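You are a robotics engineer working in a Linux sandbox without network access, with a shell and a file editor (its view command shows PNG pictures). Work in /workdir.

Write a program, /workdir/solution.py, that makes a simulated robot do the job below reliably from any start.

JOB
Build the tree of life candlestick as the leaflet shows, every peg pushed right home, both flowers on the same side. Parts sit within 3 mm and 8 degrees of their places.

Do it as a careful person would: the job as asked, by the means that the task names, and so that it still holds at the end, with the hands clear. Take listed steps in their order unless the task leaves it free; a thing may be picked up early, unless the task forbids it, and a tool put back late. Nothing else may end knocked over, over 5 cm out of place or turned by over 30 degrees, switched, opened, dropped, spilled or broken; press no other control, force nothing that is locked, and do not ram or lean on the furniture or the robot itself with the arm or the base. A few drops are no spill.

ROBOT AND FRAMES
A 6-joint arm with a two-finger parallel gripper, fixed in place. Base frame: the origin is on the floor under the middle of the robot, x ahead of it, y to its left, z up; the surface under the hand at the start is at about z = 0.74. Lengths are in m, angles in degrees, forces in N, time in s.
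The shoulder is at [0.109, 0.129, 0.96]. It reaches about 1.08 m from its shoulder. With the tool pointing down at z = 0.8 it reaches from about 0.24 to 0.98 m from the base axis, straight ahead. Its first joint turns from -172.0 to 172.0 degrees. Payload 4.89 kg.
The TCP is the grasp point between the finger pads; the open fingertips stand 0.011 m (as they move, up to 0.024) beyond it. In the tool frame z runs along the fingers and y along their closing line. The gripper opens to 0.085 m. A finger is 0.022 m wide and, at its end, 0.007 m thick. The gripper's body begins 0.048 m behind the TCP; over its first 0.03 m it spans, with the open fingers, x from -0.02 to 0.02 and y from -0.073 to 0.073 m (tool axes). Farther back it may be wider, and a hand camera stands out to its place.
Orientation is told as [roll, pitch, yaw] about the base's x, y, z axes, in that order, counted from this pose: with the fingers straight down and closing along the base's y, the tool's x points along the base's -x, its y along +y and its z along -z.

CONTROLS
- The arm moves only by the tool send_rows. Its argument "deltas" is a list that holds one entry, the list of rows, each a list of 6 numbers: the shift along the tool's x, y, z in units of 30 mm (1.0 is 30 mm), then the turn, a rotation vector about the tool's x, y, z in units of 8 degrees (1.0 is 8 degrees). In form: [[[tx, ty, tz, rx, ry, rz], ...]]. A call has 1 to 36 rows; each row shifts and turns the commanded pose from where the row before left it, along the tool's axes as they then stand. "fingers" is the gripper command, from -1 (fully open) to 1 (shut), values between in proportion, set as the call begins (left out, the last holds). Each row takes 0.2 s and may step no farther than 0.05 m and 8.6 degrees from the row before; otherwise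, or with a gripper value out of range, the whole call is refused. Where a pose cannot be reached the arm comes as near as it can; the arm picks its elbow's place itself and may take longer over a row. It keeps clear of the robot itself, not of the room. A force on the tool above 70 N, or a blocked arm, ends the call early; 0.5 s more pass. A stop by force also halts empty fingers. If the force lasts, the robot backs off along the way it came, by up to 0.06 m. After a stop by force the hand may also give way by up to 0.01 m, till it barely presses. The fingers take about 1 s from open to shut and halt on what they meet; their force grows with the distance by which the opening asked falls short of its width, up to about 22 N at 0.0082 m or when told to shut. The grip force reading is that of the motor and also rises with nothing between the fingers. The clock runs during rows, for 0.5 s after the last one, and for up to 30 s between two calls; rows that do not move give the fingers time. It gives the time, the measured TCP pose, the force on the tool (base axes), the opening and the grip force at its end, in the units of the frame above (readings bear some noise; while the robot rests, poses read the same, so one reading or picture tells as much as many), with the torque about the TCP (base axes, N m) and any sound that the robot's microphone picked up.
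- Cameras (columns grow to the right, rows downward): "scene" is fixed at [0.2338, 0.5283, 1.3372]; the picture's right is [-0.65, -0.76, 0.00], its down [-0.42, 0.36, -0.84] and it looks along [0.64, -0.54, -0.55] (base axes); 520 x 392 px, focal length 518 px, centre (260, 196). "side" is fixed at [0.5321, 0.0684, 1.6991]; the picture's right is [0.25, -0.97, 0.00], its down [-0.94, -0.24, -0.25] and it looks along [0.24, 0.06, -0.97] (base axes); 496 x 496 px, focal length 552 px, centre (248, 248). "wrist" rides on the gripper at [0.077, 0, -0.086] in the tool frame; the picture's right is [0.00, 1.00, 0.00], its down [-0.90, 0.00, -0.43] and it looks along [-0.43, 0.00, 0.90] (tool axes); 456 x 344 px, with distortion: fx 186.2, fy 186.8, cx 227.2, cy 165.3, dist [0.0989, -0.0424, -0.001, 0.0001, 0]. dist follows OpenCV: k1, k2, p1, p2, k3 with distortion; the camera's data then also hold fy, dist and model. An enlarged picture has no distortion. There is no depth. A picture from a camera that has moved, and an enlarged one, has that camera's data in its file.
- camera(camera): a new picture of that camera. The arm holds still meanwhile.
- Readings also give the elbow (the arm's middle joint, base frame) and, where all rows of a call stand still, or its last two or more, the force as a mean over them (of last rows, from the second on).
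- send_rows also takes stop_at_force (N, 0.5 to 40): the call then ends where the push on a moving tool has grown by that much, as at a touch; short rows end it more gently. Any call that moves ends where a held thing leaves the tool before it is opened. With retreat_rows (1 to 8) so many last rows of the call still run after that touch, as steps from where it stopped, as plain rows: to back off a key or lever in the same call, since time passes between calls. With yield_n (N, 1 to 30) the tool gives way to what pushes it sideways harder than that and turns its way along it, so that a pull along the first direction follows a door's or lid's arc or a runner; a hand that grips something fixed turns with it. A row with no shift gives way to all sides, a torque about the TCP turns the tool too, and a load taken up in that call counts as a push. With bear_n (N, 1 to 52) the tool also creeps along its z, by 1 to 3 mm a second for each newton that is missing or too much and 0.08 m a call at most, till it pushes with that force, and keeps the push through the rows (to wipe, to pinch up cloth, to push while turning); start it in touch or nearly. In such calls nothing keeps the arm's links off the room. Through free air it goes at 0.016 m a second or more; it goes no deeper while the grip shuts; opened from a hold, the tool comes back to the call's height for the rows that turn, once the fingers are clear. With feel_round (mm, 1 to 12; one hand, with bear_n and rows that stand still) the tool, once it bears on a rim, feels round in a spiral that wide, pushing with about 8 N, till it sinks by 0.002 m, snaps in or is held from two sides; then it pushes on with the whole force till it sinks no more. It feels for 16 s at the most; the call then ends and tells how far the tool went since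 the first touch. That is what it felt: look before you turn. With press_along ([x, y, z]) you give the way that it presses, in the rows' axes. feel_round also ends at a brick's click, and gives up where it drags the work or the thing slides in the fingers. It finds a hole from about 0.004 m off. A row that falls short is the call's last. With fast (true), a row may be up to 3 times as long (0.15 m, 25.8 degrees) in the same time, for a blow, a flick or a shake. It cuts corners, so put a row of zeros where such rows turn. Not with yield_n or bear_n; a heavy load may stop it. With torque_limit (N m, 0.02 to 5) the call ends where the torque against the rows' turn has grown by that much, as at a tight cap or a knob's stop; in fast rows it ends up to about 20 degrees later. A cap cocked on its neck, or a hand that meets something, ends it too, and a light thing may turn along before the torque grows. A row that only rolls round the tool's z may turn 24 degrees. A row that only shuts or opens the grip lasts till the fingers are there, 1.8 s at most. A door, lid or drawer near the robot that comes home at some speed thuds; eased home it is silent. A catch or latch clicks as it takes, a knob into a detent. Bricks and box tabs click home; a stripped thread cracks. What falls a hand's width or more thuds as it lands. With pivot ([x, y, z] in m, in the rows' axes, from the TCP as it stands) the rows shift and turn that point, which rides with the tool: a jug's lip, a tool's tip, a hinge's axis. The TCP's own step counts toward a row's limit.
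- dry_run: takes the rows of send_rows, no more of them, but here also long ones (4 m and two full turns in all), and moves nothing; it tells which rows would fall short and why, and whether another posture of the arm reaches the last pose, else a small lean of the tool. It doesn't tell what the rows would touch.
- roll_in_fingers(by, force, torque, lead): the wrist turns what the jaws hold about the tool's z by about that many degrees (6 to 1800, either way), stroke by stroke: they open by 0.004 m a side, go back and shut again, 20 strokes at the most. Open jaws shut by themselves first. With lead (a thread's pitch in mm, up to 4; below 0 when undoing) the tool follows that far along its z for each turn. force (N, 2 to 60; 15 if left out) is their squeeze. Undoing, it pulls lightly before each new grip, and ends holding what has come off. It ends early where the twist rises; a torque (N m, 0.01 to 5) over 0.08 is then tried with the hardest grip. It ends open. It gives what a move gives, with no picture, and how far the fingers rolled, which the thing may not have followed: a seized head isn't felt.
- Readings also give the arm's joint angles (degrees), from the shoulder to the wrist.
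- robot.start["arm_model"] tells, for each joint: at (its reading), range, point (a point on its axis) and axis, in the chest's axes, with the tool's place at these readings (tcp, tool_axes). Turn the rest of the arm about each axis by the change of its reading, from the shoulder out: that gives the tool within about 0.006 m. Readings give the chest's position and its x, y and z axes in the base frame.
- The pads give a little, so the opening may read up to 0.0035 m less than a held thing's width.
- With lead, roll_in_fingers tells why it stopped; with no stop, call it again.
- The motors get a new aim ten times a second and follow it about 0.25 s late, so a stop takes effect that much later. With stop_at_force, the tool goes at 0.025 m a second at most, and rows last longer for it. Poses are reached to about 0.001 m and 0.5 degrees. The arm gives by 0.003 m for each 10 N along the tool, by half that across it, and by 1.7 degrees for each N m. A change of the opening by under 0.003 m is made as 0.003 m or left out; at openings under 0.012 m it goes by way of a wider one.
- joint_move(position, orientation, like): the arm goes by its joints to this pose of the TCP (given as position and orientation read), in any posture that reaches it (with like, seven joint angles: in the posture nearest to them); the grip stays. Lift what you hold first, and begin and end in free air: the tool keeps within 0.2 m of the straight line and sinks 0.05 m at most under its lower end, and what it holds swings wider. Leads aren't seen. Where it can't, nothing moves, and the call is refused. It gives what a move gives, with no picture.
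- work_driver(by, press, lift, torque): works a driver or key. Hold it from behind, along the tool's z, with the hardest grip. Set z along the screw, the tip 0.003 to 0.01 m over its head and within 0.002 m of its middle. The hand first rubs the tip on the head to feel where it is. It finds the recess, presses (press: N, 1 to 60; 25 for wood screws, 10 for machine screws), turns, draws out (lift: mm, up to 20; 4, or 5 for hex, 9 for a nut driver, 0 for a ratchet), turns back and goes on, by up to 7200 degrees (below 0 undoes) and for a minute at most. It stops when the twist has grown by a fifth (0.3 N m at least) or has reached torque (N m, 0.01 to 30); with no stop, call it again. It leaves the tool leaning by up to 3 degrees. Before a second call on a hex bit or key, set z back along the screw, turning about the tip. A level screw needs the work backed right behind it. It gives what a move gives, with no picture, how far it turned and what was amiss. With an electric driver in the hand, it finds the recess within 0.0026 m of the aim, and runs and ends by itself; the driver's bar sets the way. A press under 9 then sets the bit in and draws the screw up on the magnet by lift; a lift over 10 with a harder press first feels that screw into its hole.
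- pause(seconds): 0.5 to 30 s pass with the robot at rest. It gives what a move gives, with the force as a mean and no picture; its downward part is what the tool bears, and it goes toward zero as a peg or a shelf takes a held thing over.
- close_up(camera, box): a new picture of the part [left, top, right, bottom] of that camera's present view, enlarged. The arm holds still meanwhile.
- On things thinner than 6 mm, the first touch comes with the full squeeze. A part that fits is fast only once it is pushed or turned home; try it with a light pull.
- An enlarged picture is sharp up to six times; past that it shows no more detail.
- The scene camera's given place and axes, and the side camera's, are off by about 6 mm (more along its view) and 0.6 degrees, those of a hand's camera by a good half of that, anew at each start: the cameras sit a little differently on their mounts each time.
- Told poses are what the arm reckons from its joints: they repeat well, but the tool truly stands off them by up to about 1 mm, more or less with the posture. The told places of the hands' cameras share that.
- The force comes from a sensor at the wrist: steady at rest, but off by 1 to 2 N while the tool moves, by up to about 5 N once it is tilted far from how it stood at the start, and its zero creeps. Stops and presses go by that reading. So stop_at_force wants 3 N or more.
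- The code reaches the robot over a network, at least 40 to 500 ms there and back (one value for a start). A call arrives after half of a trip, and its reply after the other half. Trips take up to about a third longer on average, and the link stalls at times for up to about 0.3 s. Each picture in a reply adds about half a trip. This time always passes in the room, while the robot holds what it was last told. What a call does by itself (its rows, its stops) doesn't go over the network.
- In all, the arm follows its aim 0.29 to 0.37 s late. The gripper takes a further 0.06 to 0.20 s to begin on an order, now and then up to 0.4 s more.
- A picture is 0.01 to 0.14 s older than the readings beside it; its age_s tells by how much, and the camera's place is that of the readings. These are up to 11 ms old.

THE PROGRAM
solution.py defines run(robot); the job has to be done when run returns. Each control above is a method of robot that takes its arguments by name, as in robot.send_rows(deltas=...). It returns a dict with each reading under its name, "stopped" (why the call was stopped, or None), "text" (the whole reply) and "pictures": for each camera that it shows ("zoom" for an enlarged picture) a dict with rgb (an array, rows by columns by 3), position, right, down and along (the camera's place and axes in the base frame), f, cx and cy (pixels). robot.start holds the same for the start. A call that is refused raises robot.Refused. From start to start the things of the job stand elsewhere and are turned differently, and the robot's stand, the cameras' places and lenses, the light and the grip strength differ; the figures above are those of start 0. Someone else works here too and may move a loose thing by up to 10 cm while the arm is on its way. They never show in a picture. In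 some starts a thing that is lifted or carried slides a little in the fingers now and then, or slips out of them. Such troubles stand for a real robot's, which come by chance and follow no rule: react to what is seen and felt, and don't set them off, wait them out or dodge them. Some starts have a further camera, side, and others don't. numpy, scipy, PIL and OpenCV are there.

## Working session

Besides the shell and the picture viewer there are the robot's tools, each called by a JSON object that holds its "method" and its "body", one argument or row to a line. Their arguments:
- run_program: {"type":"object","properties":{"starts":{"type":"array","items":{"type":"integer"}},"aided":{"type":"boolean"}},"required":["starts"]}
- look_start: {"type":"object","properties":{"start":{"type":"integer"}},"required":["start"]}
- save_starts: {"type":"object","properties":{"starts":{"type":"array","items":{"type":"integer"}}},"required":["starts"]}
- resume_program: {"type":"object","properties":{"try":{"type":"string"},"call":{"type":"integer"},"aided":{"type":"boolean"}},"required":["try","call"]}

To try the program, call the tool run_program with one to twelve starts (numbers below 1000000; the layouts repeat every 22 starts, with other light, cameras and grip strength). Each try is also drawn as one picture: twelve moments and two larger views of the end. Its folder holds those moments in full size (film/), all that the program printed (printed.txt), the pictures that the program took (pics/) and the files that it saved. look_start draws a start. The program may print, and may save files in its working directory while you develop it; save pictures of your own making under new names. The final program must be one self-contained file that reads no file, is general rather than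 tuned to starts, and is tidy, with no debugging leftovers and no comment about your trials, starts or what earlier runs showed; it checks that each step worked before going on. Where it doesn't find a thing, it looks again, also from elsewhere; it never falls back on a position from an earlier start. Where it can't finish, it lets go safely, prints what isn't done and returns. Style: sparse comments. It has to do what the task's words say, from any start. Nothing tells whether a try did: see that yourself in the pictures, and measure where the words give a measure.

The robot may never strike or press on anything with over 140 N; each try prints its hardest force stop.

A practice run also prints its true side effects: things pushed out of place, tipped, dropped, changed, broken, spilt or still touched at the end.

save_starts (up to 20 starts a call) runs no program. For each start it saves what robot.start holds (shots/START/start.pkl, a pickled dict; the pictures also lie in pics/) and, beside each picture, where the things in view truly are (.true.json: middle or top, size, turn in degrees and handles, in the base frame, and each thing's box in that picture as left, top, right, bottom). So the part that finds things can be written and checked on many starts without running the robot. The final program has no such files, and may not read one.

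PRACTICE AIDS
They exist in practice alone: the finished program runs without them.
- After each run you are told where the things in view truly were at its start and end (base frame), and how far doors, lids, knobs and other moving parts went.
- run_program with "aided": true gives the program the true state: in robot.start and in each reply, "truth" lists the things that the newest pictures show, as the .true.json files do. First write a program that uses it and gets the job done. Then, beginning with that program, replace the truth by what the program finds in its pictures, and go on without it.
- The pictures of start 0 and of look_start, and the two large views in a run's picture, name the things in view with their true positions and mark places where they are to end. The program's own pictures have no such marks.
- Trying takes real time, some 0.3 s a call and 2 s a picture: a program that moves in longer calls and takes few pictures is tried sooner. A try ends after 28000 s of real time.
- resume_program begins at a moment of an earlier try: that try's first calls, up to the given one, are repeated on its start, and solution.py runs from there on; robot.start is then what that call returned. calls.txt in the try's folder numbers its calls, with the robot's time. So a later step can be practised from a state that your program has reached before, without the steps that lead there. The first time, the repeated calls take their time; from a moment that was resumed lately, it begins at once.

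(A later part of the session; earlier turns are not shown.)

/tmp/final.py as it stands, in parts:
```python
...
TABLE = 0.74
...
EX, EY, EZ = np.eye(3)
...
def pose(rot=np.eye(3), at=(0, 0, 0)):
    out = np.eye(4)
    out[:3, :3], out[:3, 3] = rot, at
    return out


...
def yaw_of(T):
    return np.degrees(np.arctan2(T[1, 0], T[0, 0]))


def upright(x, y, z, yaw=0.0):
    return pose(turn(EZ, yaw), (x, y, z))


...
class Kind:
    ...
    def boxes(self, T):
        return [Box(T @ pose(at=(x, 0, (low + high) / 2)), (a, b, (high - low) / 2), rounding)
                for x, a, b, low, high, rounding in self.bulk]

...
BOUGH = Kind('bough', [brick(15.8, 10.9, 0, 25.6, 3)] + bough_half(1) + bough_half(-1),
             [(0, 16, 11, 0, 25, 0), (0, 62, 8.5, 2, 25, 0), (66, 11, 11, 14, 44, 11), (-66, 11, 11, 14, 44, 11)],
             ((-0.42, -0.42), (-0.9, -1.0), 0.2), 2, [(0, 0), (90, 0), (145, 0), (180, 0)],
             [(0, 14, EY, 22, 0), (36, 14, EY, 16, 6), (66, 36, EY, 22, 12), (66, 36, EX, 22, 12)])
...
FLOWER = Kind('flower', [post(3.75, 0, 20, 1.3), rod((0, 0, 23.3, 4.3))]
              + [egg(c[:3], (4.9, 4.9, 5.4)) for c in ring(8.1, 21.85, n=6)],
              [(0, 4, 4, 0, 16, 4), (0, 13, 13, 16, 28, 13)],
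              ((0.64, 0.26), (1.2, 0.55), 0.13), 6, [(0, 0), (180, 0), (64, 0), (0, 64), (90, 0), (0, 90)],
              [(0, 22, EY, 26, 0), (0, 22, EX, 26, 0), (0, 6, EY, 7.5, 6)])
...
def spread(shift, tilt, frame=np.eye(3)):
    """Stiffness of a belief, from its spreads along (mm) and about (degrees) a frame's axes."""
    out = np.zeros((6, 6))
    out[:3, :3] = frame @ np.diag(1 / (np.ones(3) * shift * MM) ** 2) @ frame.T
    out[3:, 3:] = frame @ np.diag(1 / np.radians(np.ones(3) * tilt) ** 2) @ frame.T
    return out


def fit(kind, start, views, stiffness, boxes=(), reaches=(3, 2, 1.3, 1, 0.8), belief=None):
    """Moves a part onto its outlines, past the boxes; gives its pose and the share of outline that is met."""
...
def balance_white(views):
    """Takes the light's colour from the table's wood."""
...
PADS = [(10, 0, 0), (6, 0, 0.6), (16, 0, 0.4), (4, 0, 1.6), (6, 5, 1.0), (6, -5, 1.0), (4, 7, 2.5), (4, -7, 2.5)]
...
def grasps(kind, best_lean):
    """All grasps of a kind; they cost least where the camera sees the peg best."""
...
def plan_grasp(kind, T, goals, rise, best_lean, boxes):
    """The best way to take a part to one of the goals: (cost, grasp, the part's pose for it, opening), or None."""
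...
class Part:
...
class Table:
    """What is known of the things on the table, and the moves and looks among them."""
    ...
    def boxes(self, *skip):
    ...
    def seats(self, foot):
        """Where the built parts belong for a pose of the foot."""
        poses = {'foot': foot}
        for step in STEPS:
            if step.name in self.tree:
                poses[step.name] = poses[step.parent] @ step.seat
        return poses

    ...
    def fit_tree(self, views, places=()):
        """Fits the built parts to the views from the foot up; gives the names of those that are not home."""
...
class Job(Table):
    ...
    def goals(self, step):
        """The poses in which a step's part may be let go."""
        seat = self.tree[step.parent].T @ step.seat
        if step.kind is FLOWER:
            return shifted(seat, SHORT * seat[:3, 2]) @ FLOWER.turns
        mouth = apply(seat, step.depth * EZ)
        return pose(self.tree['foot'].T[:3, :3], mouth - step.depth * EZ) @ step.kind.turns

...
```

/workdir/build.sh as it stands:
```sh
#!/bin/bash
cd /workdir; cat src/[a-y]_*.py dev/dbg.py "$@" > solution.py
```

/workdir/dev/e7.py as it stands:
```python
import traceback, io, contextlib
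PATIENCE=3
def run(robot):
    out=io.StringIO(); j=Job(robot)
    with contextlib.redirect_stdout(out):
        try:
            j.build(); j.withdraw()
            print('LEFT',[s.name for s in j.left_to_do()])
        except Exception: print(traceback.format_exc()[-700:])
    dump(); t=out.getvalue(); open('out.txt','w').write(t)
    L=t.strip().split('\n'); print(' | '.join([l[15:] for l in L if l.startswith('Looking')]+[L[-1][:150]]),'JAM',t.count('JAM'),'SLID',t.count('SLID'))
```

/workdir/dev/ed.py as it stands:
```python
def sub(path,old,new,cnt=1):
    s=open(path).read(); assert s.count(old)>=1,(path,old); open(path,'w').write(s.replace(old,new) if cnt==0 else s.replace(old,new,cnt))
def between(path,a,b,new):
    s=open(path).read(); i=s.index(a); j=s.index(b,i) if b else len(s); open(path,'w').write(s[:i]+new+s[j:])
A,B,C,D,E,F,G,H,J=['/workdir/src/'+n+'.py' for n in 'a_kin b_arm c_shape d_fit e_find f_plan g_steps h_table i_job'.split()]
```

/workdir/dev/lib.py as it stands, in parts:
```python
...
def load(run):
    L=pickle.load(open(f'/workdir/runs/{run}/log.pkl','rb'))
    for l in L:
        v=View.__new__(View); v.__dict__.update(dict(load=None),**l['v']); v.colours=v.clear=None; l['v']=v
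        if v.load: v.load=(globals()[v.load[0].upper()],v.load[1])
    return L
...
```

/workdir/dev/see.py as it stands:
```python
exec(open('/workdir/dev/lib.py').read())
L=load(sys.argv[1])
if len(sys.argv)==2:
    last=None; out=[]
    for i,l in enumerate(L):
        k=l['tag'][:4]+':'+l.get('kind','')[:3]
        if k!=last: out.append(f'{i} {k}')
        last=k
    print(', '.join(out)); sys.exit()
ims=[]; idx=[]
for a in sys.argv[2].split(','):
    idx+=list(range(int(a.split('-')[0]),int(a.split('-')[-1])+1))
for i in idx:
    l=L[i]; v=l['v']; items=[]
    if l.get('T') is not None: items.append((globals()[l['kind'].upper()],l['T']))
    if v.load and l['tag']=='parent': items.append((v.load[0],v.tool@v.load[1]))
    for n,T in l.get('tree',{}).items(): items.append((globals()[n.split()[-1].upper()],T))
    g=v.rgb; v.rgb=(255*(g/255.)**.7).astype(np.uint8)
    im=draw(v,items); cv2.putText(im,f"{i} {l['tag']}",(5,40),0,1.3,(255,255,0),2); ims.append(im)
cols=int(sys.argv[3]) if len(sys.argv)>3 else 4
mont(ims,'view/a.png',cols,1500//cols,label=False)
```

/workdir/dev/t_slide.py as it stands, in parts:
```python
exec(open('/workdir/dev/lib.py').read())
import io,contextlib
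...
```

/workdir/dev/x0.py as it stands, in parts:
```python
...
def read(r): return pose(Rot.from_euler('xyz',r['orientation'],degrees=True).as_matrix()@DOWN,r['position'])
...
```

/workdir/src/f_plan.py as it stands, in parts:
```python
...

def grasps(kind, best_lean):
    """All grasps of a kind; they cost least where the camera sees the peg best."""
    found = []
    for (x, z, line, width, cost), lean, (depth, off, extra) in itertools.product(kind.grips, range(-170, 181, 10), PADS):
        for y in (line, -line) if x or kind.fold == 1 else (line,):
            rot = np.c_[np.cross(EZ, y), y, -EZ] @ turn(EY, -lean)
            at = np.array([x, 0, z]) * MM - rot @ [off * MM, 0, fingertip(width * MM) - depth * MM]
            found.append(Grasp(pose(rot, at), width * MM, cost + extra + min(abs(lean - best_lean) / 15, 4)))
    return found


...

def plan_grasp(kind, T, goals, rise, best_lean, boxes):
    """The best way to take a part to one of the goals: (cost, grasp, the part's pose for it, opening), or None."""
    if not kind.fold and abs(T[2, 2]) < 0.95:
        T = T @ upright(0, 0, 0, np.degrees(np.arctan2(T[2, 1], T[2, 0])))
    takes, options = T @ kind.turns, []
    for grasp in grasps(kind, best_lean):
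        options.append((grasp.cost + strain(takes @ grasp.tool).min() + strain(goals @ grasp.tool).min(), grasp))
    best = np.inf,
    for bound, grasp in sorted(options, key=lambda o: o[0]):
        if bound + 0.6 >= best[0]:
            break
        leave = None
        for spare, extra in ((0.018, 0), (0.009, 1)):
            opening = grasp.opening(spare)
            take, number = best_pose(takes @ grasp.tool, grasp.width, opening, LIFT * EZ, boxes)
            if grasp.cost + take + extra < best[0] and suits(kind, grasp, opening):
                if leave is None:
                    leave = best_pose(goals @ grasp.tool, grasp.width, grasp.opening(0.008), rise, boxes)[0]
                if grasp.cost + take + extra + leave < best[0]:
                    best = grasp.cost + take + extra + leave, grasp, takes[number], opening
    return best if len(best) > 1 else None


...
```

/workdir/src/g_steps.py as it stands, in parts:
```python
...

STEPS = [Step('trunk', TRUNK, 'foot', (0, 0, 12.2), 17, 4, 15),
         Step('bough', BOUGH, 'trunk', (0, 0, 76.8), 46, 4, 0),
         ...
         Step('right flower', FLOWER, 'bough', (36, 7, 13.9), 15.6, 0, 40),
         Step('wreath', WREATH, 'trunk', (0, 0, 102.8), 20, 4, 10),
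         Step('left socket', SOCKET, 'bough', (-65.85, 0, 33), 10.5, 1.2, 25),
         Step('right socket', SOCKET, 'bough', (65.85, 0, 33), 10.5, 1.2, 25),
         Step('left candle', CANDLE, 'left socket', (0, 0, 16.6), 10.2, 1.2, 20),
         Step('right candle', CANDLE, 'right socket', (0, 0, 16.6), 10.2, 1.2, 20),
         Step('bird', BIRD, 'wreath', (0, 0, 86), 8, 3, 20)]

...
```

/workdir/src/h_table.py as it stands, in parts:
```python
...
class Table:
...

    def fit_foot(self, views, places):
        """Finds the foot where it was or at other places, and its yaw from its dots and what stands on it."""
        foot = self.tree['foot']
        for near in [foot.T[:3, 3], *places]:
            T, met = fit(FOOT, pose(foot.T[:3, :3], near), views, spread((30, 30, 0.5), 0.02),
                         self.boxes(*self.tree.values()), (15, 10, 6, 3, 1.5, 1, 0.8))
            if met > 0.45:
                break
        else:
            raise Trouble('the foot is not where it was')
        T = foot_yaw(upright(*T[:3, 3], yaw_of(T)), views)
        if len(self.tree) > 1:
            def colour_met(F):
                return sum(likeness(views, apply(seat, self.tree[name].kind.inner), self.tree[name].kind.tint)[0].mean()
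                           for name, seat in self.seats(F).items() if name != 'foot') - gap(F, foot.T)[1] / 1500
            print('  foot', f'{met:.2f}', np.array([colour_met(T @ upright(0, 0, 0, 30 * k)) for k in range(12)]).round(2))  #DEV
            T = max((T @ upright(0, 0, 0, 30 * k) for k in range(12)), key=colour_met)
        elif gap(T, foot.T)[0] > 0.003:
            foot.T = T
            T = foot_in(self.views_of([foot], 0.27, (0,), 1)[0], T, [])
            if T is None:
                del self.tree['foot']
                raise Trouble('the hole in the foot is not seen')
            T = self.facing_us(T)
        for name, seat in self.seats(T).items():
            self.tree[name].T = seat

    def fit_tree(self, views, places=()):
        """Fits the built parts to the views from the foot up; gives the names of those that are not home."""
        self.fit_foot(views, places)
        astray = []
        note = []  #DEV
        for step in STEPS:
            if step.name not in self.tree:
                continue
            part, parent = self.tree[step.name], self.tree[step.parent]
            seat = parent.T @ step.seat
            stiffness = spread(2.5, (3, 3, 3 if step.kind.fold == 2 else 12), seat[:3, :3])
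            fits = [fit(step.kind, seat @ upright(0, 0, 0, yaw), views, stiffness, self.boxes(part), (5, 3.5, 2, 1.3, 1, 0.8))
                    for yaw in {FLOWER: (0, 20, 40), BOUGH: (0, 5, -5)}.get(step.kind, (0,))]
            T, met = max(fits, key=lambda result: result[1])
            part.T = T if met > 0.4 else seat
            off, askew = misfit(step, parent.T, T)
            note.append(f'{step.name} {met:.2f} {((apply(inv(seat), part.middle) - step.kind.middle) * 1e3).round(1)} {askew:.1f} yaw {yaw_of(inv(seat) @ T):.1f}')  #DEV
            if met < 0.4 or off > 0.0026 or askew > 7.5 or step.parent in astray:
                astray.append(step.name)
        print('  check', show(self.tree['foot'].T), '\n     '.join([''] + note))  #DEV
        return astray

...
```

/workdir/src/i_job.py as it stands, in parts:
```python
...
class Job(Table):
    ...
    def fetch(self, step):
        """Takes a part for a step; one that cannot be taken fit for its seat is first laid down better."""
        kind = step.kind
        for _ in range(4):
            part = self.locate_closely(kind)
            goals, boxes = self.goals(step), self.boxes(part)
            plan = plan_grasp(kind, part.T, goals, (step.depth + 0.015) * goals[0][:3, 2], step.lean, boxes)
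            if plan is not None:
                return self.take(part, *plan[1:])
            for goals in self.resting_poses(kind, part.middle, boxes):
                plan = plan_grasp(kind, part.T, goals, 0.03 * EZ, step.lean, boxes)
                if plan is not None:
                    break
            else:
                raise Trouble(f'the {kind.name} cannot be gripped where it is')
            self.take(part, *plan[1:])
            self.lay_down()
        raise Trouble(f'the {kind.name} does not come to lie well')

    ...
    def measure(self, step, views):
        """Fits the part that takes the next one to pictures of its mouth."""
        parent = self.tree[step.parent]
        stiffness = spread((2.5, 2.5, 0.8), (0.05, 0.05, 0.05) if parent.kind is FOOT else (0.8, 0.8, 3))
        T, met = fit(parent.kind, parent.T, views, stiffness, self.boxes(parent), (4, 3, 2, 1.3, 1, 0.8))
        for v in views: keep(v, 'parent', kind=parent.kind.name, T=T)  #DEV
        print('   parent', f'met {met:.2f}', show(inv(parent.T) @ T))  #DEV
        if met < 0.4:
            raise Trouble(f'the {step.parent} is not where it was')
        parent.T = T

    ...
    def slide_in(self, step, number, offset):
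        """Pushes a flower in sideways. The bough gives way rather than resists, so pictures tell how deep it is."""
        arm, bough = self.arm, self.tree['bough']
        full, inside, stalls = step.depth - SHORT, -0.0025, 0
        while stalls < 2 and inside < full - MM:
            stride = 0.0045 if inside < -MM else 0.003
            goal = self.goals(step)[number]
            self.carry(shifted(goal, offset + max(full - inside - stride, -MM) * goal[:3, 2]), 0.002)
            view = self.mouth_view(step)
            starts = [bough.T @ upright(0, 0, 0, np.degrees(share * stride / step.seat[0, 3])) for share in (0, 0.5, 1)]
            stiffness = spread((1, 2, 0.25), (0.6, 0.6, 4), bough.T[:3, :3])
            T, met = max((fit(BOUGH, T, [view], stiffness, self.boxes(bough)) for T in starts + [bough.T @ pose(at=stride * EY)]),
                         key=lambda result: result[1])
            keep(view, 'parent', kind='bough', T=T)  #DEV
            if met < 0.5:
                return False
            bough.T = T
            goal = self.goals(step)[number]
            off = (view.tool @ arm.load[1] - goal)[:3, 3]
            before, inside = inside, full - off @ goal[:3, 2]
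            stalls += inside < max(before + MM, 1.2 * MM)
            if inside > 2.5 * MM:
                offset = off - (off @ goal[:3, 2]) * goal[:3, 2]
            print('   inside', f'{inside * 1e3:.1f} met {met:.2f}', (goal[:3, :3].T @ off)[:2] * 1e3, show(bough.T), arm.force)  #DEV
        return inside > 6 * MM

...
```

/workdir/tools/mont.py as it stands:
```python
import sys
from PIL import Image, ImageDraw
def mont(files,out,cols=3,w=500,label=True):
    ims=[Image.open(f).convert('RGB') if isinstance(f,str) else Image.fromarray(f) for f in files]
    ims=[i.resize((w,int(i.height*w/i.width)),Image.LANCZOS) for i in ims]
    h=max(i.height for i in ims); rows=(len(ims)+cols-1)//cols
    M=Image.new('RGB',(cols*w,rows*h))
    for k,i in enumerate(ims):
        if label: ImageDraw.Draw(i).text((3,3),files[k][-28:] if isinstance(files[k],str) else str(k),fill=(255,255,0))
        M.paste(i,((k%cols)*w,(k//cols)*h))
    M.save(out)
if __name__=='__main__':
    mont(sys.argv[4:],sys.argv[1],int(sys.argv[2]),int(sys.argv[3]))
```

View /workdir/view/a.png

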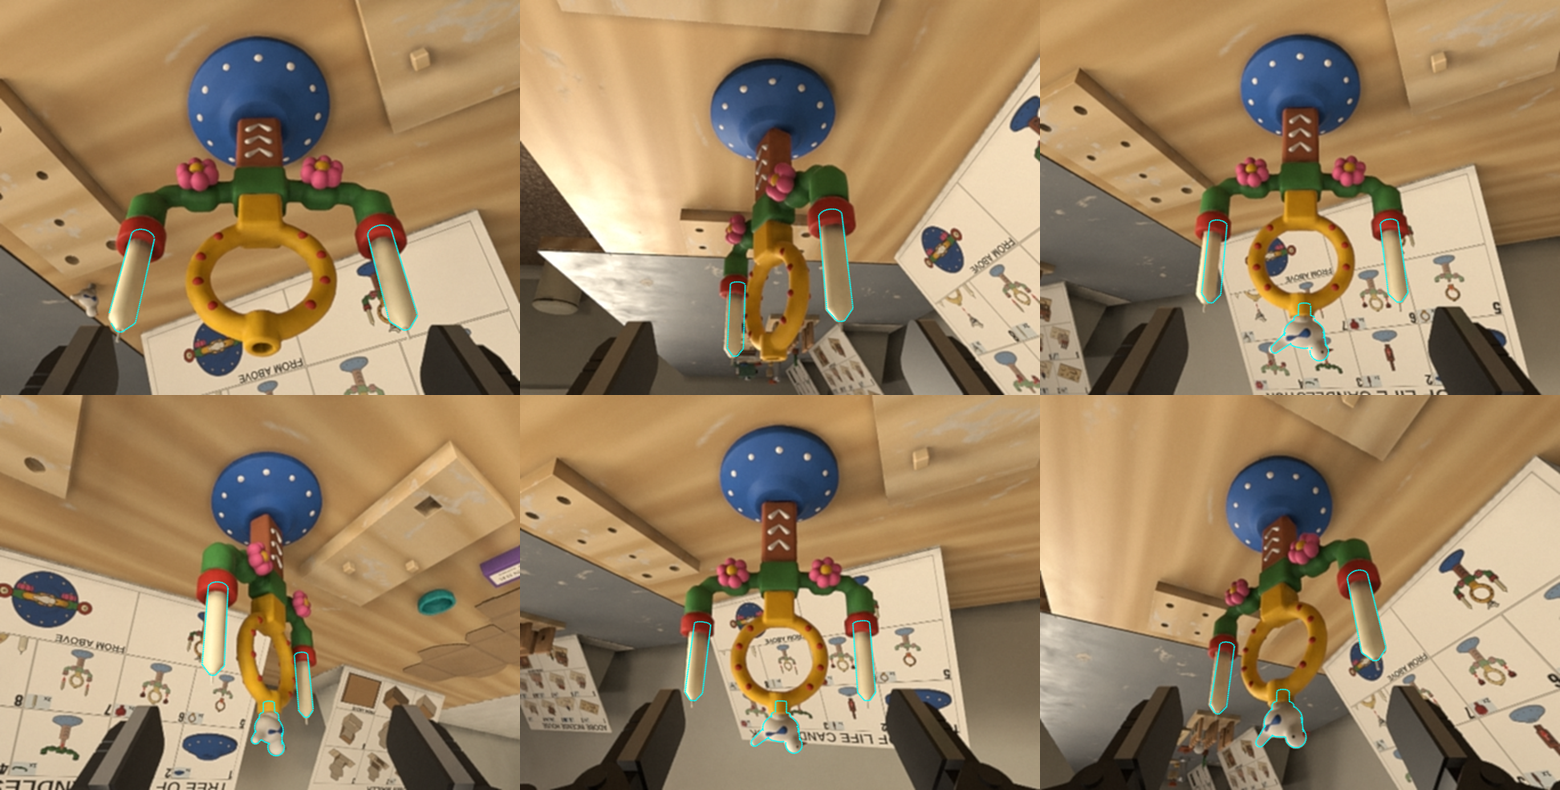

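```bash
cd /workdir && cat > /tmp/e.py <<'EOF'
exec(open('/workdir/dev/ed.py').read())
sub(F,'''def grasps(kind, best_lean):
    """All grasps of a kind; they cost least where the camera sees the peg best."""
    found = []
    for (x, z, line, width, cost), lean, (depth, off, extra) in itertools.product(kind.grips, range(-170, 181, 10), PADS):
''','''def grasps(kind, best_lean, leans):
    """The grasps of a kind; they cost least where the camera sees the peg best."""
    found = []
    for (x, z, line, width, cost), lean, (depth, off, extra) in itertools.product(kind.grips, leans, PADS):
''')
sub(F,"def plan_grasp(kind, T, goals, rise, best_lean, boxes):","def plan_grasp(kind, T, goals, rise, best_lean, boxes, leans=range(-170, 181, 10)):")
sub(F,"grasps(kind, best_lean):\n        options","grasps(kind, best_lean, leans):\n        options")
sub(J,"""            plan = plan_grasp(kind, part.T, goals, (step.depth + 0.015) * goals[0][:3, 2], step.lean, boxes)
""","""            leans = range(step.lean // 10 * 10 - 50, 130, 10) if attempt < 2 else range(-120, 130, 10)
            plan = plan_grasp(kind, part.T, goals, (step.depth + 0.015) * goals[0][:3, 2], step.lean, boxes, leans)
""")
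sub(J,"        for _ in range(4):\n            part = self.locate_closely","        for attempt in range(4):\n            part = self.locate_closely")
sub(H,"""    def fit_foot(""","""    def levelled(self, name, T):
        \"\"\"A built part's pose set upright and to the height of its seat.\"\"\"
        return upright(*T[:2, 3], self.seats(self.tree['foot'].T)[name][2, 3] if name != 'foot' else TABLE, yaw_of(T))

    def fit_foot(""")
sub(H,"""            stiffness = spread(2.5, (3, 3, 3 if step.kind.fold == 2 else 12), seat[:3, :3])
            fits = [fit(step.kind, seat @ upright(0, 0, 0, yaw), views, stiffness, self.boxes(part), (5, 3.5, 2, 1.3, 1, 0.8))
                    for yaw in {FLOWER: (0, 20, 40), BOUGH: (0, 5, -5)}.get(step.kind, (0,))]
            T, met = max(fits, key=lambda result: result[1])
""","""            tilts = 3, 3, 3 if step.kind.fold == 2 else 12
            fits = [fit(step.kind, seat @ upright(0, 0, 0, yaw), views, spread(2.5, tilts, seat[:3, :3]), self.boxes(part),
                        (5, 3.5, 2, 1.3, 1, 0.8)) for yaw in {FLOWER: (0, 20, 40), BOUGH: (0, 5, -5)}.get(step.kind, (0,))]
            T, met = max(fits, key=lambda result: result[1])
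            if step.kind.pale:
                home = fit(step.kind, seat, views, spread((0.5, 0.5, 1), (1, 1, 8), seat[:3, :3]), self.boxes(part), (2, 1.3, 1, 0.8))
                T, met = home if home[1] > max(met - 0.12, 0.4) else (T, met)
""")
sub(J,"""        T, met = fit(parent.kind, parent.T, views, stiffness, self.boxes(parent), (4, 3, 2, 1.3, 1, 0.8))
""","""        T, met = fit(parent.kind, parent.T, views, stiffness, self.boxes(parent), (4, 3, 2, 1.3, 1, 0.8),
                     self.levelled(step.parent, parent.T))
""")
sub(J,"""            starts = [bough.T @ upright(0, 0, 0, np.degrees(share * stride / step.seat[0, 3])) for share in (0, 0.5, 1)]
            stiffness = spread((1, 2, 0.25), (0.6, 0.6, 4), bough.T[:3, :3])
            T, met = max((fit(BOUGH, T, [view], stiffness, self.boxes(bough)) for T in starts + [bough.T @ pose(at=stride * EY)]),
                         key=lambda result: result[1])
""","""            starts = [bough.T @ upright(0, 0, 0, np.degrees(share * stride / step.seat[0, 3])) for share in (0, 0.5, 1)]
            stiffness = spread((1, 2, 0.25), (0.6, 0.6, 4), bough.T[:3, :3])
            T, met = max((fit(BOUGH, T, [view], stiffness, self.boxes(bough), belief=self.levelled('bough', T))
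                          for T in starts + [bough.T @ pose(at=stride * EY)]), key=lambda result: result[1])
""")
EOF
python3 /tmp/e.py; grep -h "^     bough\|^     trunk\|^     wreath\|socket 0\|socket 1" runs/024_*/out.txt | sed 's/left //;s/right //;s/[][]/ /g' | awk '{n[$1]++; z[$1]+=$5; zz[$1]+=$5*$5} END{for(k in n) print k, n[k], z[k]/n[k], sqrt(zz[k]/n[k]-(z[k]/n[k])^2)}'; grep -h "inside" runs/024_start{2,7,11}/out.txt | cut -c1-120 | head -30
cat > dev/t_tree.py <<'EOF'
exec(open('/workdir/dev/lib.py').read())
import io,contextlib
for run in sys.argv[1:]:
    L=load(run); balance_white([l['v'] for l in L if l['tag']=='pan'][:4]); i=0
    while i<len(L)-1:
        if L[i]['tag']=='tree' and L[i+1]['tag']=='tree' and 'left candle' in L[i]['tree']:
            t=Table.__new__(Table); t.leaflet=t.drilled=t.pegged=None; t.clutter=[]; t.loose=[]
            t.tree={n:Part(globals()[n.split()[-1].upper()],T) for n,T in L[i]['tree'].items()}
            o=io.StringIO()
            with contextlib.redirect_stdout(o): a=t.fit_tree([L[i]['v'],L[i+1]['v']])
            print(run,i,a,' | '.join(l.strip().replace('candle ','').split(' yaw')[0] for l in o.getvalue().split('\n') if 'candle' in l or 'bird' in l)); i+=1
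        i+=1
EOF
python3 dev/t_tree.py 024_start2 024_start4 024_start7 024_start11
```

```text
socket 46 0.408696 0.324925
wreath 29 -0.206897 0.440948
== 2 0 0
bough 51 -0.0647059 0.396467
trunk 57 0.347368 0.45734
   inside 0.8 met 0.96 [-0.1323  0.0108] [732.6  20.1 829.4] z[-0.2  0.1] yaw -71.1 [ 0.54 -3.6  -1.65]
   inside 4.3 met 0.96 [0.3826 0.0969] [732.6  20.1 829.4] z[-0.1  0.1] yaw -71.4 [ 0.86 -3.49 -1.72]
   inside 7.0 met 0.97 [ 0.0612 -0.0307] [732.6  20.1 829.4] z[-0.2  0.2] yaw -71.7 [ 0.63 -3.41 -1.97]
   inside 10.0 met 0.98 [-0.2531  0.27  ] [732.5  20.  829.4] z[-0.2  0.2] yaw -71.8 [ 0.64 -3.8  -1.95]
   inside 12.6 met 0.97 [-0.0207  0.3377] [732.5  19.9 829.3] z[-0.3  0.2] yaw -71.9 [ 0.71 -3.4  -1.96]
   inside 1.6 met 0.84 [-0.4997  0.1433] [734.8  20.9 829.1] z[-0.5 -0.6] yaw -71.5 [ 0.13 -0.23 -0.04]
   inside 3.4 met 0.86 [-0.6303 -0.4564] [732.1  21.2 829.1] z[-0.5 -0.7] yaw -65.4 [ 0.57 -0.63  0.  ]
   inside 7.4 met 0.81 [-1.7591 -0.4016] [731.8  21.6 829.1] z[-0.5 -0.7] yaw -66.4 [ 0.25 -0.15 -0.26]
   inside 9.3 met 0.82 [-0.992 -0.696] [732.6  21.3 829. ] z[-0.5 -0.8] yaw -66.4 [ 0.45 -0.37 -0.31]
   inside 11.9 met 0.83 [-0.4405 -0.4867] [732.6  20.6 829. ] z[-0.6 -0.6] yaw -64.8 [0.13 0.   0.  ]
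   inside 0.0 met 0.98 [-0.1663 -0.2479] [729.5 112.9 829.6] z[-0.3  0.6] yaw -131.0 [-0.01 -0.83 -1.65]
   inside 1.7 met 0.98 [0.3238 0.3581] [729.5 112.6 829.7] z[-0.2  0.5] yaw -132.9 [ 0.42 -0.21 -1.65]
   inside 4.1 met 0.98 [-0.2269  0.3156] [729.2 112.5 829.6] z[-0.1  0.5] yaw -132.9 [ 0.04  0.14 -1.81]
   inside 7.4 met 0.99 [-0.0667  0.1825] [729.4 112.7 829.6] z[-0.   0.6] yaw -133.0 [ 0.25 -0.71 -1.24]
   inside 10.4 met 0.99 [0.3879 0.0971] [729.2 112.6 829.6] z[-0.   0.6] yaw -133.0 [ 0.4   0.23 -1.37]
   inside 12.3 met 1.00 [0.3512 0.4657] [729.5 112.2 829.6] z[-0.   0.6] yaw -133.0 [ 0.47 -0.41 -1.63]
   inside 1.9 met 0.99 [-0.097  -0.2733] [728.4 112.7 829.5] z[-0.2 -0.2] yaw -127.3 [ 2.05 -1.28 -0.63]
   inside 4.3 met 0.99 [0.0205 0.0281] [728.3 112.  829.5] z[-0.2 -0.1] yaw -126.7 [ 1.15 -1.03 -0.94]
   inside 7.0 met 1.00 [-0.1948  0.1676] [728.4 112.1 829.5] z[-0.3 -0.1] yaw -126.5 [ 1.52 -0.85 -0.73]
   inside 9.8 met 0.98 [-0.2975  0.2108] [728.4 112.1 829.5] z[-0.3 -0.2] yaw -126.3 [ 1.3  -1.65 -0.52]
   inside 12.5 met 0.99 [-0.304  -0.1376] [728.2 112.1 829.5] z[-0.4 -0.3] yaw -125.4 [ 1.69 -1.87 -0.99]
   inside 1.5 met 0.97 [-0.5993 -0.3437] [734.1  71.7 829.3] z[-0.2 -0. ] yaw -7.5 [ 1.4   0.18 -0.68]
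   inside 4.3 met 0.97 [0.0129 0.0475] [733.8  71.9 829.4] z[-0.2 -0. ] yaw -8.1 [ 1.49 -0.22 -0.35]
   inside 7.6 met 0.97 [-0.3735  0.4878] [733.7  71.8 829.3] z[-0.6  0.2] yaw -8.1 [ 1.06 -0.48  0.37]
   inside 9.8 met 0.99 [-0.2018  0.2159] [733.8  71.8 829.4] z[-0.5  0.2] yaw -8.3 [ 1.6  -0.01  0.17]
   inside 13.2 met 1.00 [-0.0604  0.2252] [733.8  71.9 829.4] z[-0.8  0.4] yaw -8.3 [ 1.48 -0.2   0.06]
   inside 1.6 met 1.00 [-0.2453 -0.1642] [734.   70.8 829.3] z[0.2 0.1] yaw -6.4 [ 0.17  0.15 -0.95]
   inside 4.1 met 0.99 [ 0.5683 -0.0372] [734.1  70.8 829.3] z[0.1 0.2] yaw -5.9 [ 0.13 -0.14 -1.3 ]
   inside 7.0 met 1.00 [-0.2904 -0.0851] [734.   70.8 829.3] z[0.1 0.2] yaw -5.9 [ 0.79  0.1  -0.45]
   inside 9.8 met 1.00 [-0.0924 -0.0201] [734.1  70.7 829.4] z[0.  0.3] yaw -5.8 [-0.28 -0.31 -0.82]
024_start2 158 [] left 0.69 [ 0.1 -0.5 -0.2] 1.1
024_start2 174 [] left 0.90 [ 0.3 -0.7 -0.4] 0.8 | right 0.93 [ 0.9  1.5 -1.5] 0.7
024_start2 176 [] left 0.84 [ 0.2 -0.4  0.4] 0.8 | right 0.71 [-0.3 -0.3 -0.2] 0.5
024_start2 184 [] left 0.71 [ 0.1  0.  -0.3] 1.0 | right 0.93 [ 0.3 -0.1 -0. ] 1.0
024_start2 200 [] left 0.88 [ 0.3  0.7 -0.8] 0.7 | right 0.93 [ 0.3 -0.7 -0. ] 0.7 | bird 0.79 [-0.4  0.1 -0.8] 1.6
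024_start2 202 [] left 0.86 [ 0.2 -0.8 -0.1] 1.2 | right 0.96 [-0.1 -1.2 -0.1] 0.3 | bird 0.81 [-0.3 -0.2 -0.5] 1.2
024_start4 259 [] left 0.93 [-0.1 -0.3 -0.4] 0.8
024_start4 275 [] left 0.98 [ 1.1 -0.6 -0.7] 2.8 | right 0.96 [-0.  -0.3 -0.5] 1.0
024_start4 290 [] left 0.86 [-0.3 -0.8 -0.8] 0.7 | right 0.97 [-0.2 -1.4 -0. ] 1.2 | bird 0.83 [ 0.   0.2 -1. ] 1.0
024_start7 150 [] left 0.93 [ 0.9  0.2 -0.8] 1.0
024_start7 165 [] left 0.89 [ 0.8 -0.1 -0.4] 1.0 | right 0.99 [-0.3  0.2 -0.6] 0.6
024_start7 181 [] left 0.80 [ 0.9 -0.2  0. ] 1.3 | right 0.97 [ 0.2  0.5 -0.6] 0.6 | bird 0.88 [-0.3 -0.2 -0.5] 0.7
024_start11 155 [] left 0.96 [ 0.6 -0.4 -0.9] 0.8
024_start11 171 [] left 0.84 [ 0.7 -0.5 -1. ] 1.9 | right 0.95 [-0.1 -0.2 -0.3] 0.7
024_start11 188 [] left 0.81 [ 0.6 -0.3 -0.8] 1.0 | right 0.93 [ 0.2  0.3 -0.8] 0.3 | bird 0.72 [ 0.4 -0.6 -0. ] 0.9
```

```bash
cd /workdir && cat > /tmp/e.py <<'EOF'
exec(open('/workdir/dev/ed.py').read())
sub(G,"(0, 0, 12.2), 17,","(0, 0, 12.5), 17,")
sub(G,"(0, 0, 102.8), 20,","(0, 0, 102.7), 20,")
sub(G,"0, 33), 10.5,","0, 33.3), 10.2,",0)
sub(G,"(0, 0, 16.6), 10.2,","(0, 0, 16.3), 10.5,",0)
sub(G,"(0, 0, 86), 8,","(0, 0, 85.8), 8.3,")
EOF
python3 /tmp/e.py; ./build.sh dev/e7.py
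```

```text
(no output)
```

{"method": "run_program", "body": {
  "starts": [56,57,58,59,60,61],
  "aided": true
}}

```text
start 56: the program ran to its end; ended at 192 s after 123 calls; force stops 0; side effects: none; picture: runs/025_start56/film.png
truly, at the start (base frame, m): candlestick foot middle [0.65, 0.041, 0.755], turned 71.0 degrees; clay trunk middle [0.768, 0.21, 0.802], turned -161.0 degrees; clay bough middle [0.506, 0.163, 0.784], turned 55.0 degrees; clay wreath middle [0.578, 0.165, 0.809], turned 55.0 degrees; clay bird middle [0.818, 0.163, 0.758], turned -80.0 degrees; candle socket middle [0.756, 0.139, 0.753], turned 144.0 degrees; candle middle [0.83, 0.011, 0.78], turned -55.0 degrees; clay flower middle [0.675, -0.086, 0.749], turned -143.0 degrees; candle socket middle [0.972, 0.065, 0.753], turned 162.0 degrees; candle middle [0.86, -0.032, 0.78], turned -55.0 degrees; clay flower middle [0.926, -0.045, 0.754], turned 132.0 degrees; drilled painting block middle [0.786, -0.052, 0.749], turned -55.0 degrees
truly, at the end (base frame, m): candlestick foot middle [0.65, 0.041, 0.755], turned 71.0 degrees; clay trunk middle [0.809, 0.144, 0.75], turned -117.0 degrees; clay bough middle [0.506, 0.163, 0.784], turned 55.0 degrees; clay wreath middle [0.578, 0.165, 0.809], turned 55.0 degrees; clay bird middle [0.829, 0.218, 0.753], turned 95.0 degrees; candle socket middle [0.716, 0.103, 0.753], turned 116.0 degrees; candle middle [0.83, 0.011, 0.78], turned -55.0 degrees; clay flower middle [0.675, -0.086, 0.749], turned -143.0 degrees; candle socket middle [0.972, 0.065, 0.753], turned 162.0 degrees; candle middle [0.86, -0.032, 0.78], turned -55.0 degrees; clay flower middle [0.926, -0.045, 0.754], turned 132.0 degrees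; pegged painting block middle [0.531, 0.146, 0.756], turned -35.0 degrees
truly, parts that move: brown mailer right inner wall turns from 90 (shut) to 0 (open) degrees: 0 at the start, 0 to 0 on the way, 0 at the end
the trunk has slipped out. | no trunk is found. | no trunk is found. | LEFT ['trunk', 'bough', 'left flower', 'right flower', 'wreath', 'left socket', 'right socket', 'left candle', 'right candle', 'bird'] JAM 0 SLID 0

start 57: the program ran to its end; ended at 1086 s after 595 calls; force stops 0; side effects: none; picture: runs/025_start57/film.png
truly, at the start (base frame, m): candlestick foot middle [0.762, 0.049, 0.755], turned 159.0 degrees; clay trunk middle [0.609, -0.079, 0.802], turned 117.0 degrees; clay bough middle [0.575, 0.188, 0.784], turned 79.0 degrees; clay wreath middle [0.64, 0.218, 0.809], turned 79.0 degrees; clay bird middle [0.792, -0.189, 0.758], turned 2.0 degrees; candle socket middle [0.662, -0.064, 0.753], turned -3.0 degrees; candle middle [0.886, 0.015, 0.78], turned -44.0 degrees; clay flower middle [0.59, -0.155, 0.754], turned 43.0 degrees; candle socket middle [0.54, -0.062, 0.753], turned 180.0 degrees; candle middle [0.924, -0.022, 0.78], turned -44.0 degrees; clay flower middle [0.71, -0.205, 0.754], turned 108.0 degrees; pegged painting block middle [0.605, 0.183, 0.756], turned -11.0 degrees; clay ash dish middle [0.445, 0.226, 0.748], turned -45.0 degrees; incense packet middle [0.371, 0.152, 0.749], turned 41.0 degrees; candlestick leaflet middle [0.863, 0.245, 0.873], turned -46.0 degrees; drilled painting block middle [0.855, -0.055, 0.749], turned -44.0 degrees
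truly, at the end (base frame, m): candlestick foot middle [0.762, 0.049, 0.755], turned 159.0 degrees; clay trunk middle [0.762, 0.049, 0.814], turned -21.0 degrees; clay bough middle [0.762, 0.049, 0.852], turned 159.0 degrees; clay wreath middle [0.761, 0.049, 0.903], turned -21.0 degrees; clay bird middle [0.763, 0.048, 0.959], turned -20.0 degrees; candle socket middle [0.7, 0.072, 0.876], turned -88.0 degrees; candle middle [0.824, 0.025, 0.91], turned -170.0 degrees; clay flower middle [0.792, 0.03, 0.844], turned 144.0 degrees; candle socket middle [0.824, 0.025, 0.876], turned 86.0 degrees; candle middle [0.7, 0.072, 0.91], turned -126.0 degrees; clay flower middle [0.725, 0.055, 0.844], turned -22.0 degrees
truly, parts that move: brown mailer right inner wall turns from 90 (shut) to 0 (open) degrees: 0 at the start, 0 to 0 on the way, 0 at the end; brown mailer right lid wing turns from 90 (shut) to 0 (open) degrees: 0 at the start, 0 to 0 on the way, 0 at the end
LEFT [] JAM 0 SLID 0

start 58: the program ran to its end; ended at 1146 s after 626 calls; force stops 0; side effects: none; picture: runs/025_start58/film.png
truly, at the start (base frame, m): candlestick foot middle [0.821, 0.12, 0.755], turned 126.0 degrees; clay trunk middle [0.805, 0.239, 0.802], turned -44.0 degrees; clay bough middle [0.583, 0.195, 0.784], turned 30.0 degrees; clay wreath middle [0.649, 0.166, 0.809], turned 30.0 degrees; clay bird middle [0.964, 0.047, 0.758], turned -162.0 degrees; candle socket middle [0.736, -0.081, 0.753], turned -98.0 degrees; candle middle [0.909, 0.006, 0.78], turned -45.0 degrees; clay flower middle [0.731, 0.026, 0.754], turned -78.0 degrees; candle socket middle [0.692, 0.083, 0.753], turned 15.0 degrees; candle middle [0.946, -0.031, 0.78], turned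 -45.0 degrees; clay flower middle [0.88, -0.098, 0.763], turned -45.0 degrees; pegged painting block middle [0.598, 0.169, 0.756], turned -60.0 degrees; drilled painting block middle [0.877, -0.064, 0.749], turned -45.0 degrees; incense packet middle [0.442, 0.223, 0.749], turned 41.0 degrees
truly, at the end (base frame, m): candlestick foot middle [0.821, 0.12, 0.755], turned 126.0 degrees; clay trunk middle [0.821, 0.12, 0.814], turned 126.0 degrees; clay bough middle [0.821, 0.119, 0.852], turned -54.0 degrees; clay wreath middle [0.821, 0.12, 0.903], turned 126.0 degrees; clay bird middle [0.822, 0.118, 0.959], turned -53.0 degrees; candle socket middle [0.859, 0.065, 0.876], turned -112.0 degrees; candle middle [0.782, 0.174, 0.91], turned -149.0 degrees; clay flower middle [0.794, 0.144, 0.844], turned 122.0 degrees; candle socket middle [0.782, 0.173, 0.876], turned 108.0 degrees; candle middle [0.859, 0.065, 0.91], turned -16.0 degrees; clay flower middle [0.836, 0.086, 0.844], turned -39.0 degrees
truly, parts that move: brown mailer right inner wall turns from 90 (shut) to 0 (open) degrees: 0 at the start, 0 to 0 on the way, 0 at the end; brown mailer right wall top turns from 90 (shut) to 0 (open) degrees: 0 at the start, 0 to 0 on the way, 0 at the end
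the flower has moved. | LEFT [] JAM 0 SLID 1

start 59: the program ran to its end; ended at 1154 s after 626 calls; force stops 0; side effects: none; picture: runs/025_start59/film.png
truly, at the start (base frame, m): candlestick foot middle [0.647, -0.05, 0.755], turned 86.0 degrees; clay trunk middle [0.753, 0.179, 0.802], turned 109.0 degrees; clay bough middle [0.525, 0.12, 0.784], turned 51.0 degrees; clay wreath middle [0.597, 0.117, 0.809], turned 51.0 degrees; clay bird middle [0.845, 0.061, 0.758], turned 96.0 degrees; candle socket middle [0.99, -0.035, 0.753], turned 75.0 degrees; candle middle [0.874, -0.03, 0.78], turned -45.0 degrees; clay flower middle [0.773, -0.203, 0.754], turned -90.0 degrees; candle socket middle [0.781, 0.002, 0.753], turned -9.0 degrees; candle middle [0.911, -0.066, 0.78], turned -45.0 degrees; clay flower middle [0.917, -0.181, 0.753], turned 153.0 degrees; drilled painting block middle [0.841, -0.099, 0.749], turned -45.0 degrees; pegged painting block middle [0.548, 0.102, 0.756], turned -39.0 degrees
truly, at the end (base frame, m): candlestick foot middle [0.65, -0.051, 0.755], turned 89.0 degrees; clay trunk middle [0.65, -0.051, 0.814], turned 89.0 degrees; clay bough middle [0.649, -0.051, 0.852], turned -91.0 degrees; clay wreath middle [0.649, -0.051, 0.903], turned 89.0 degrees; clay bird middle [0.65, -0.052, 0.959], turned -92.0 degrees; candle socket middle [0.651, 0.015, 0.876], turned -16.0 degrees; candle middle [0.648, -0.116, 0.91], turned -71.0 degrees; clay flower middle [0.641, -0.015, 0.843], turned 94.0 degrees; candle socket middle [0.648, -0.116, 0.876], turned -175.0 degrees; candle middle [0.651, 0.015, 0.91], turned 128.0 degrees; clay flower middle [0.641, -0.086, 0.844], turned 104.0 degrees;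 pegged painting block middle [0.548, 0.102, 0.756], turned -39.0 degrees
truly, parts that move: brown mailer right inner wall turns from 90 (shut) to 0 (open) degrees: 0 at the start, 0 to 0 on the way, 0 at the end; brown mailer right outer wall turns from 90 (shut) to 0 (open) degrees: -0 at the start, -0 to -0 on the way, -0 at the end
LEFT [] JAM 2 SLID 3

start 60: the program ran to its end; ended at 1056 s after 583 calls; force stops 0; side effects: none; picture: runs/025_start60/film.png
truly, at the start (base frame, m): candlestick foot middle [0.77, 0.119, 0.755], turned 133.0 degrees; clay trunk middle [0.597, 0.1, 0.802], turned 18.0 degrees; clay bough middle [0.639, 0.262, 0.784], turned 70.0 degrees; clay wreath middle [0.707, 0.282, 0.809], turned 70.0 degrees; clay bird middle [0.705, -0.07, 0.758], turned 148.0 degrees; candle socket middle [0.829, 0.23, 0.753], turned -131.0 degrees; candle middle [0.866, 0.055, 0.78], turned -40.0 degrees; clay flower middle [0.711, -0.016, 0.754], turned -54.0 degrees; candle socket middle [0.656, 0.045, 0.753], turned -53.0 degrees; candle middle [0.906, 0.022, 0.78], turned -40.0 degrees; clay flower middle [0.719, -0.175, 0.754], turned -12.0 degrees; incense packet middle [0.407, 0.258, 0.749], turned 41.0 degrees; clay ash dish middle [0.481, 0.332, 0.748], turned -45.0 degrees; pegged painting block middle [0.667, 0.252, 0.756], turned -20.0 degrees; brown mailer right inner wall middle [0.356, 0.358, 0.741], turned to 0.0 degrees (shut 90.0, open 0.0); brown mailer right wall top middle [0.332, 0.382, 0.741], turned to 0.0 degrees (shut 90.0, open 0.0)
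truly, at the end (base frame, m): candlestick foot middle [0.77, 0.119, 0.755], turned 133.0 degrees; clay trunk middle [0.769, 0.119, 0.814], turned -47.0 degrees; clay bough middle [0.769, 0.119, 0.852], turned -47.0 degrees; clay wreath middle [0.769, 0.119, 0.903], turned -47.0 degrees; clay bird middle [0.77, 0.118, 0.959], turned -48.0 degrees; candle socket middle [0.815, 0.071, 0.876], turned -132.0 degrees; candle middle [0.814, 0.072, 0.91], turned -40.0 degrees; clay flower middle [0.789, 0.087, 0.844], turned 134.0 degrees; candle socket middle [0.725, 0.167, 0.876], turned 113.0 degrees; candle middle [0.725, 0.167, 0.91], turned -169.0 degrees; clay flower middle [0.739, 0.141, 0.844], turned 132.0 degrees
truly, parts that move: brown mailer right inner wall turns from 90 (shut) to 0 (open) degrees: 0 at the start, 0 to 0 on the way, 0 at the end; brown mailer right wall top turns from 90 (shut) to 0 (open) degrees: 0 at the start, 0 to 0 on the way, 0 at the end
LEFT [] JAM 0 SLID 1

start 61: the program ran to its end; ended at 710 s after 392 calls; force stops 0; side effects: tree cup2 is still touched; picture: runs/025_start61/film.png
truly, at the start (base frame, m): candlestick foot middle [0.827, 0.015, 0.755], turned -50.0 degrees; clay trunk middle [0.741, -0.067, 0.802], turned 94.0 degrees; clay bough middle [0.698, 0.243, 0.784], turned 28.0 degrees; clay wreath middle [0.762, 0.212, 0.809], turned 28.0 degrees; clay bird middle [0.729, 0.068, 0.758], turned 175.0 degrees; candle socket middle [0.702, -0.133, 0.753], turned -10.0 degrees; candle middle [0.937, -0.034, 0.78], turned -48.0 degrees; clay flower middle [0.781, -0.182, 0.754], turned 54.0 degrees; candle socket middle [0.917, 0.051, 0.753], turned -142.0 degrees; candle middle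 [0.972, -0.073, 0.78], turned -48.0 degrees; clay flower middle [0.95, -0.15, 0.754], turned 121.0 degrees; brown mailer right inner wall middle [0.427, 0.287, 0.741], turned to 0.0 degrees (shut 90.0, open 0.0); incense packet middle [0.477, 0.187, 0.749], turned 41.0 degrees; brown mailer right wall top middle [0.403, 0.311, 0.741], turned to 0.0 degrees (shut 90.0, open 0.0); clay ash dish middle [0.552, 0.262, 0.748], turned -45.0 degrees; brown mailer right outer wall middle [0.378, 0.336, 0.741], turned to -0.0 degrees (shut 90.0, open 0.0)
truly, at the end (base frame, m): candlestick foot middle [0.827, 0.015, 0.755], turned -50.0 degrees; clay trunk middle [0.827, 0.015, 0.814], turned 130.0 degrees; clay bough middle [0.827, 0.015, 0.852], turned 130.0 degrees; clay wreath middle [0.827, 0.015, 0.903], turned 131.0 degrees; clay bird middle [0.729, 0.068, 0.758], turned 175.0 degrees; candle socket middle [0.702, -0.133, 0.753], turned -10.0 degrees; candle middle [0.937, -0.034, 0.78], turned -48.0 degrees; clay flower middle [0.845, -0.017, 0.844], turned 131.0 degrees; candle socket middle [0.917, 0.05, 0.814], turned -143.0 degrees; candle middle [0.972, -0.073, 0.78], turned -48.0 degrees; clay flower middle [0.798, 0.038, 0.844], turned -65.0 degrees; drilled painting block middle [0.901, -0.102, 0.749], turned -48.0 degrees; candlestick leaflet middle [1.034, 0.232, 0.873], turned -39.0 degrees; pegged painting block middle [0.712, 0.217, 0.756], turned -62.0 degrees; clay ash dish middle [0.552, 0.262, 0.748], turned -45.0 degrees
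truly, parts that move: brown mailer right inner wall turns from 90 (shut) to 0 (open) degrees: 0 at the start, 0 to 0 on the way, 0 at the end; brown mailer right wall top turns from 90 (shut) to 0 (open) degrees: 0 at the start, 0 to 0 on the way, 0 at the end; brown mailer right outer wall turns from 90 (shut) to 0 (open) degrees: -0 at the start, -0 to -0 on the way, -0 at the end
there is no free way. | there is no free way. | there is no free way. | LEFT ['left socket', 'right socket', 'left candle', 'right candle', 'bird'] JAM 0 SLID 1
```

```bash
cd /workdir; cut -c1-420 runs/025_start56/out.txt | grep -v "^   near"; python3 dev/see.py 025_start56; echo; awk '/^== left socket/{on=1} on' runs/025_start61/out.txt | grep -v "^     [a-z]\|^  foot\|^  check" | cut -c1-520
```

```text
cal [-1.1469  1.0092  1.9799] [ 0.1408 -0.0388  0.2521] [650.3  40.8 741.1] z[0. 0.] yaw 70.7 0.12851143792203157 [12, 12, 7, 12, 9, 12]
survey ['bough [505.4 163.1 761.2] z[-0.1 -0.1] yaw 55.2', 'wreath [577.  164.7 761.4] z[ 0. -0.] yaw 55.1', 'trunk [767.3 209.4 739.4] z[ 0.2 -0.1] yaw -161.1', 'socket [755.1 138.5 739.5] z[0. 0.] yaw 14.0', 'socket [972.  65. 739.] z[ 0. -0.] yaw -0.8', 'flower [926.1 -45.3 738.9] z[-0. -0.] yaw 12.0', 'flower [686.3 -84.5 741.6] z[-51.5  -5.7] yaw -90.3', 'candle [859.7 -32.9 747.9] z[-0.2 -0.2] yaw 45.6', 'candl
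== trunk 50.3
  locate [767.4 209.2 740.9] z[-0.1 -0.1] yaw -161.2 met 1.00 moved [ 0.1393 -0.233   1.4356]
  grasp [-2.5  0.  81.1] z[9.9 0. ] yaw 180.0 lean 10 open 38 tool [764.9 208.2 822. ] z[9.5 3.3] yaw -161.2
   grip t=88.1 [764.7 207.8 822.2] aim-at [ 0.7 -0.3  1.1] F [ 0.6  0.  -0.2] M [-0.04, 0.14, 0.01] w 0.0201 22.0  
   held [-0.3 -0.5  0.1] z[ 0.3 -0.1] yaw 0.2
STOP t=94.3 [746.3 153.2 888.7] aim-at [0. 0. 0.] F [0.3 0.6 0.1] M [-0.1, 0.08, 0.0] w 0.0 17.6 stopped in row 6: the held thing left the tool; the commanded pose is now the measured one ['stopped in row 6: the held thing left the tool; the commanded pose is now the measured one']
Looking again: the trunk has slipped out.
  check [649.6  40.8 739.7] z[0. 0.] yaw -109.1 
survey ['bough [505.7 163.3 759.3] z[ 0.  -0.1] yaw 55.2', 'wreath [577.2 164.4 760.4] z[ 0.1 -0. ] yaw 55.3', 'socket [972.3  65.2 739.4] z[0. 0.] yaw -0.1', 'socket [715.5 103.1 765.2] z[0. 0.] yaw -2.6', 'flower [926.4 -45.6 738.4] z[0. 0.] yaw 12.6', 'flower [686.2 -85.  741.1] z[-51.  -5.] yaw -91.2', 'candle [860.3 -32.9 748.2] z[-0.2 -0. ] yaw 42.2', 'candle [829.5   9.3 748.5] z[-0.  0.] yaw 0.2', 'bird [553.
== trunk 116.4
Looking again: no trunk is found.
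  check [649.3  41.3 739.9] z[0. 0.] yaw -109.3 
survey ['bough [505.3 163.1 761.5] z[ 0.  -0.1] yaw 55.2', 'wreath [576.9 164.6 761.6] z[ 0. -0.] yaw 55.1', 'socket [715.4 103.1 765.5] z[0. 0.] yaw -8.7', 'socket [972.   65.1 739.2] z[-0. -0.] yaw -1.9', 'flower [926.1 -45.2 739.2] z[-0. -0.] yaw 12.8', 'flower [686.3 -84.6 742.1] z[-51.7  -5.6] yaw -146.2', 'candle [860.  -33.  747.7] z[-0.2 -0.1] yaw 21.0', 'candle [830.4   9.8 747.7] z[-0.2  0.1] yaw -6.3', 'bi
== trunk 162.2
Looking again: no trunk is found.
LEFT ['trunk', 'bough', 'left flower', 'right flower', 'wreath', 'left socket', 'right socket', 'left candle', 'right candle', 'bird']
0 pan:, 4 dots:, 10 loca:tru, 12 appr:tru, 15 grip:tru, 16 pan:, 20 loca:tru, 22 pan:, 26 loca:tru

== left socket 660.8
  locate [916.4  50.7 740. ] z[ 0. -0.] yaw 4.3 met 1.06 moved [ 0.0131 -0.0959  0.2851]
  grasp [-3.1  0.  37.3] z[9.9 0. ] yaw 180.0 lean 10 open 44 tool [913.5  52.1 777.3] z[ 9.  -4.3] yaw 154.3
   near met 1.00 1.00 [-0.23    0.0788  0.0957] tool off [  2.5274   0.5979 -70.0618]
   near met 1.00 1.00 [-0.665   0.267   1.0181] tool off [ -0.811    0.1184 -28.3196]
   near met 0.99 0.96 [-0.2434  0.0913  0.366 ] tool off [ 0.2996  0.2008 -0.9943]
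   grip t=696.7 [912.8  52.3 777.4] aim-at [ 2.1 -1.9  0.9] F [-0.2  0.4  0.3] M [-0.06, 0.02, 0.03] w 0.0258 23.7  
   held [-0.  -0.8 -0.1] z[-0.4  1. ] yaw 0.3
   track [200 0.31 0.31] [0. 0. 0.] met 0.96 [ 0. -0.  0.] [ 0.2 -0.  -0. ] tip [ 3.19 -0.47 37.23]
Looking again: there is no free way.
Looking again: there is no free way.
Looking again: there is no free way.
The hand stays where it is: there is no free way.
LEFT ['left socket', 'right socket', 'left candle', 'right candle', 'bird']
```

```bash
cd /workdir && python3 dev/see.py 025_start56 16,17,20,21 2
```

```text
(no output)
```

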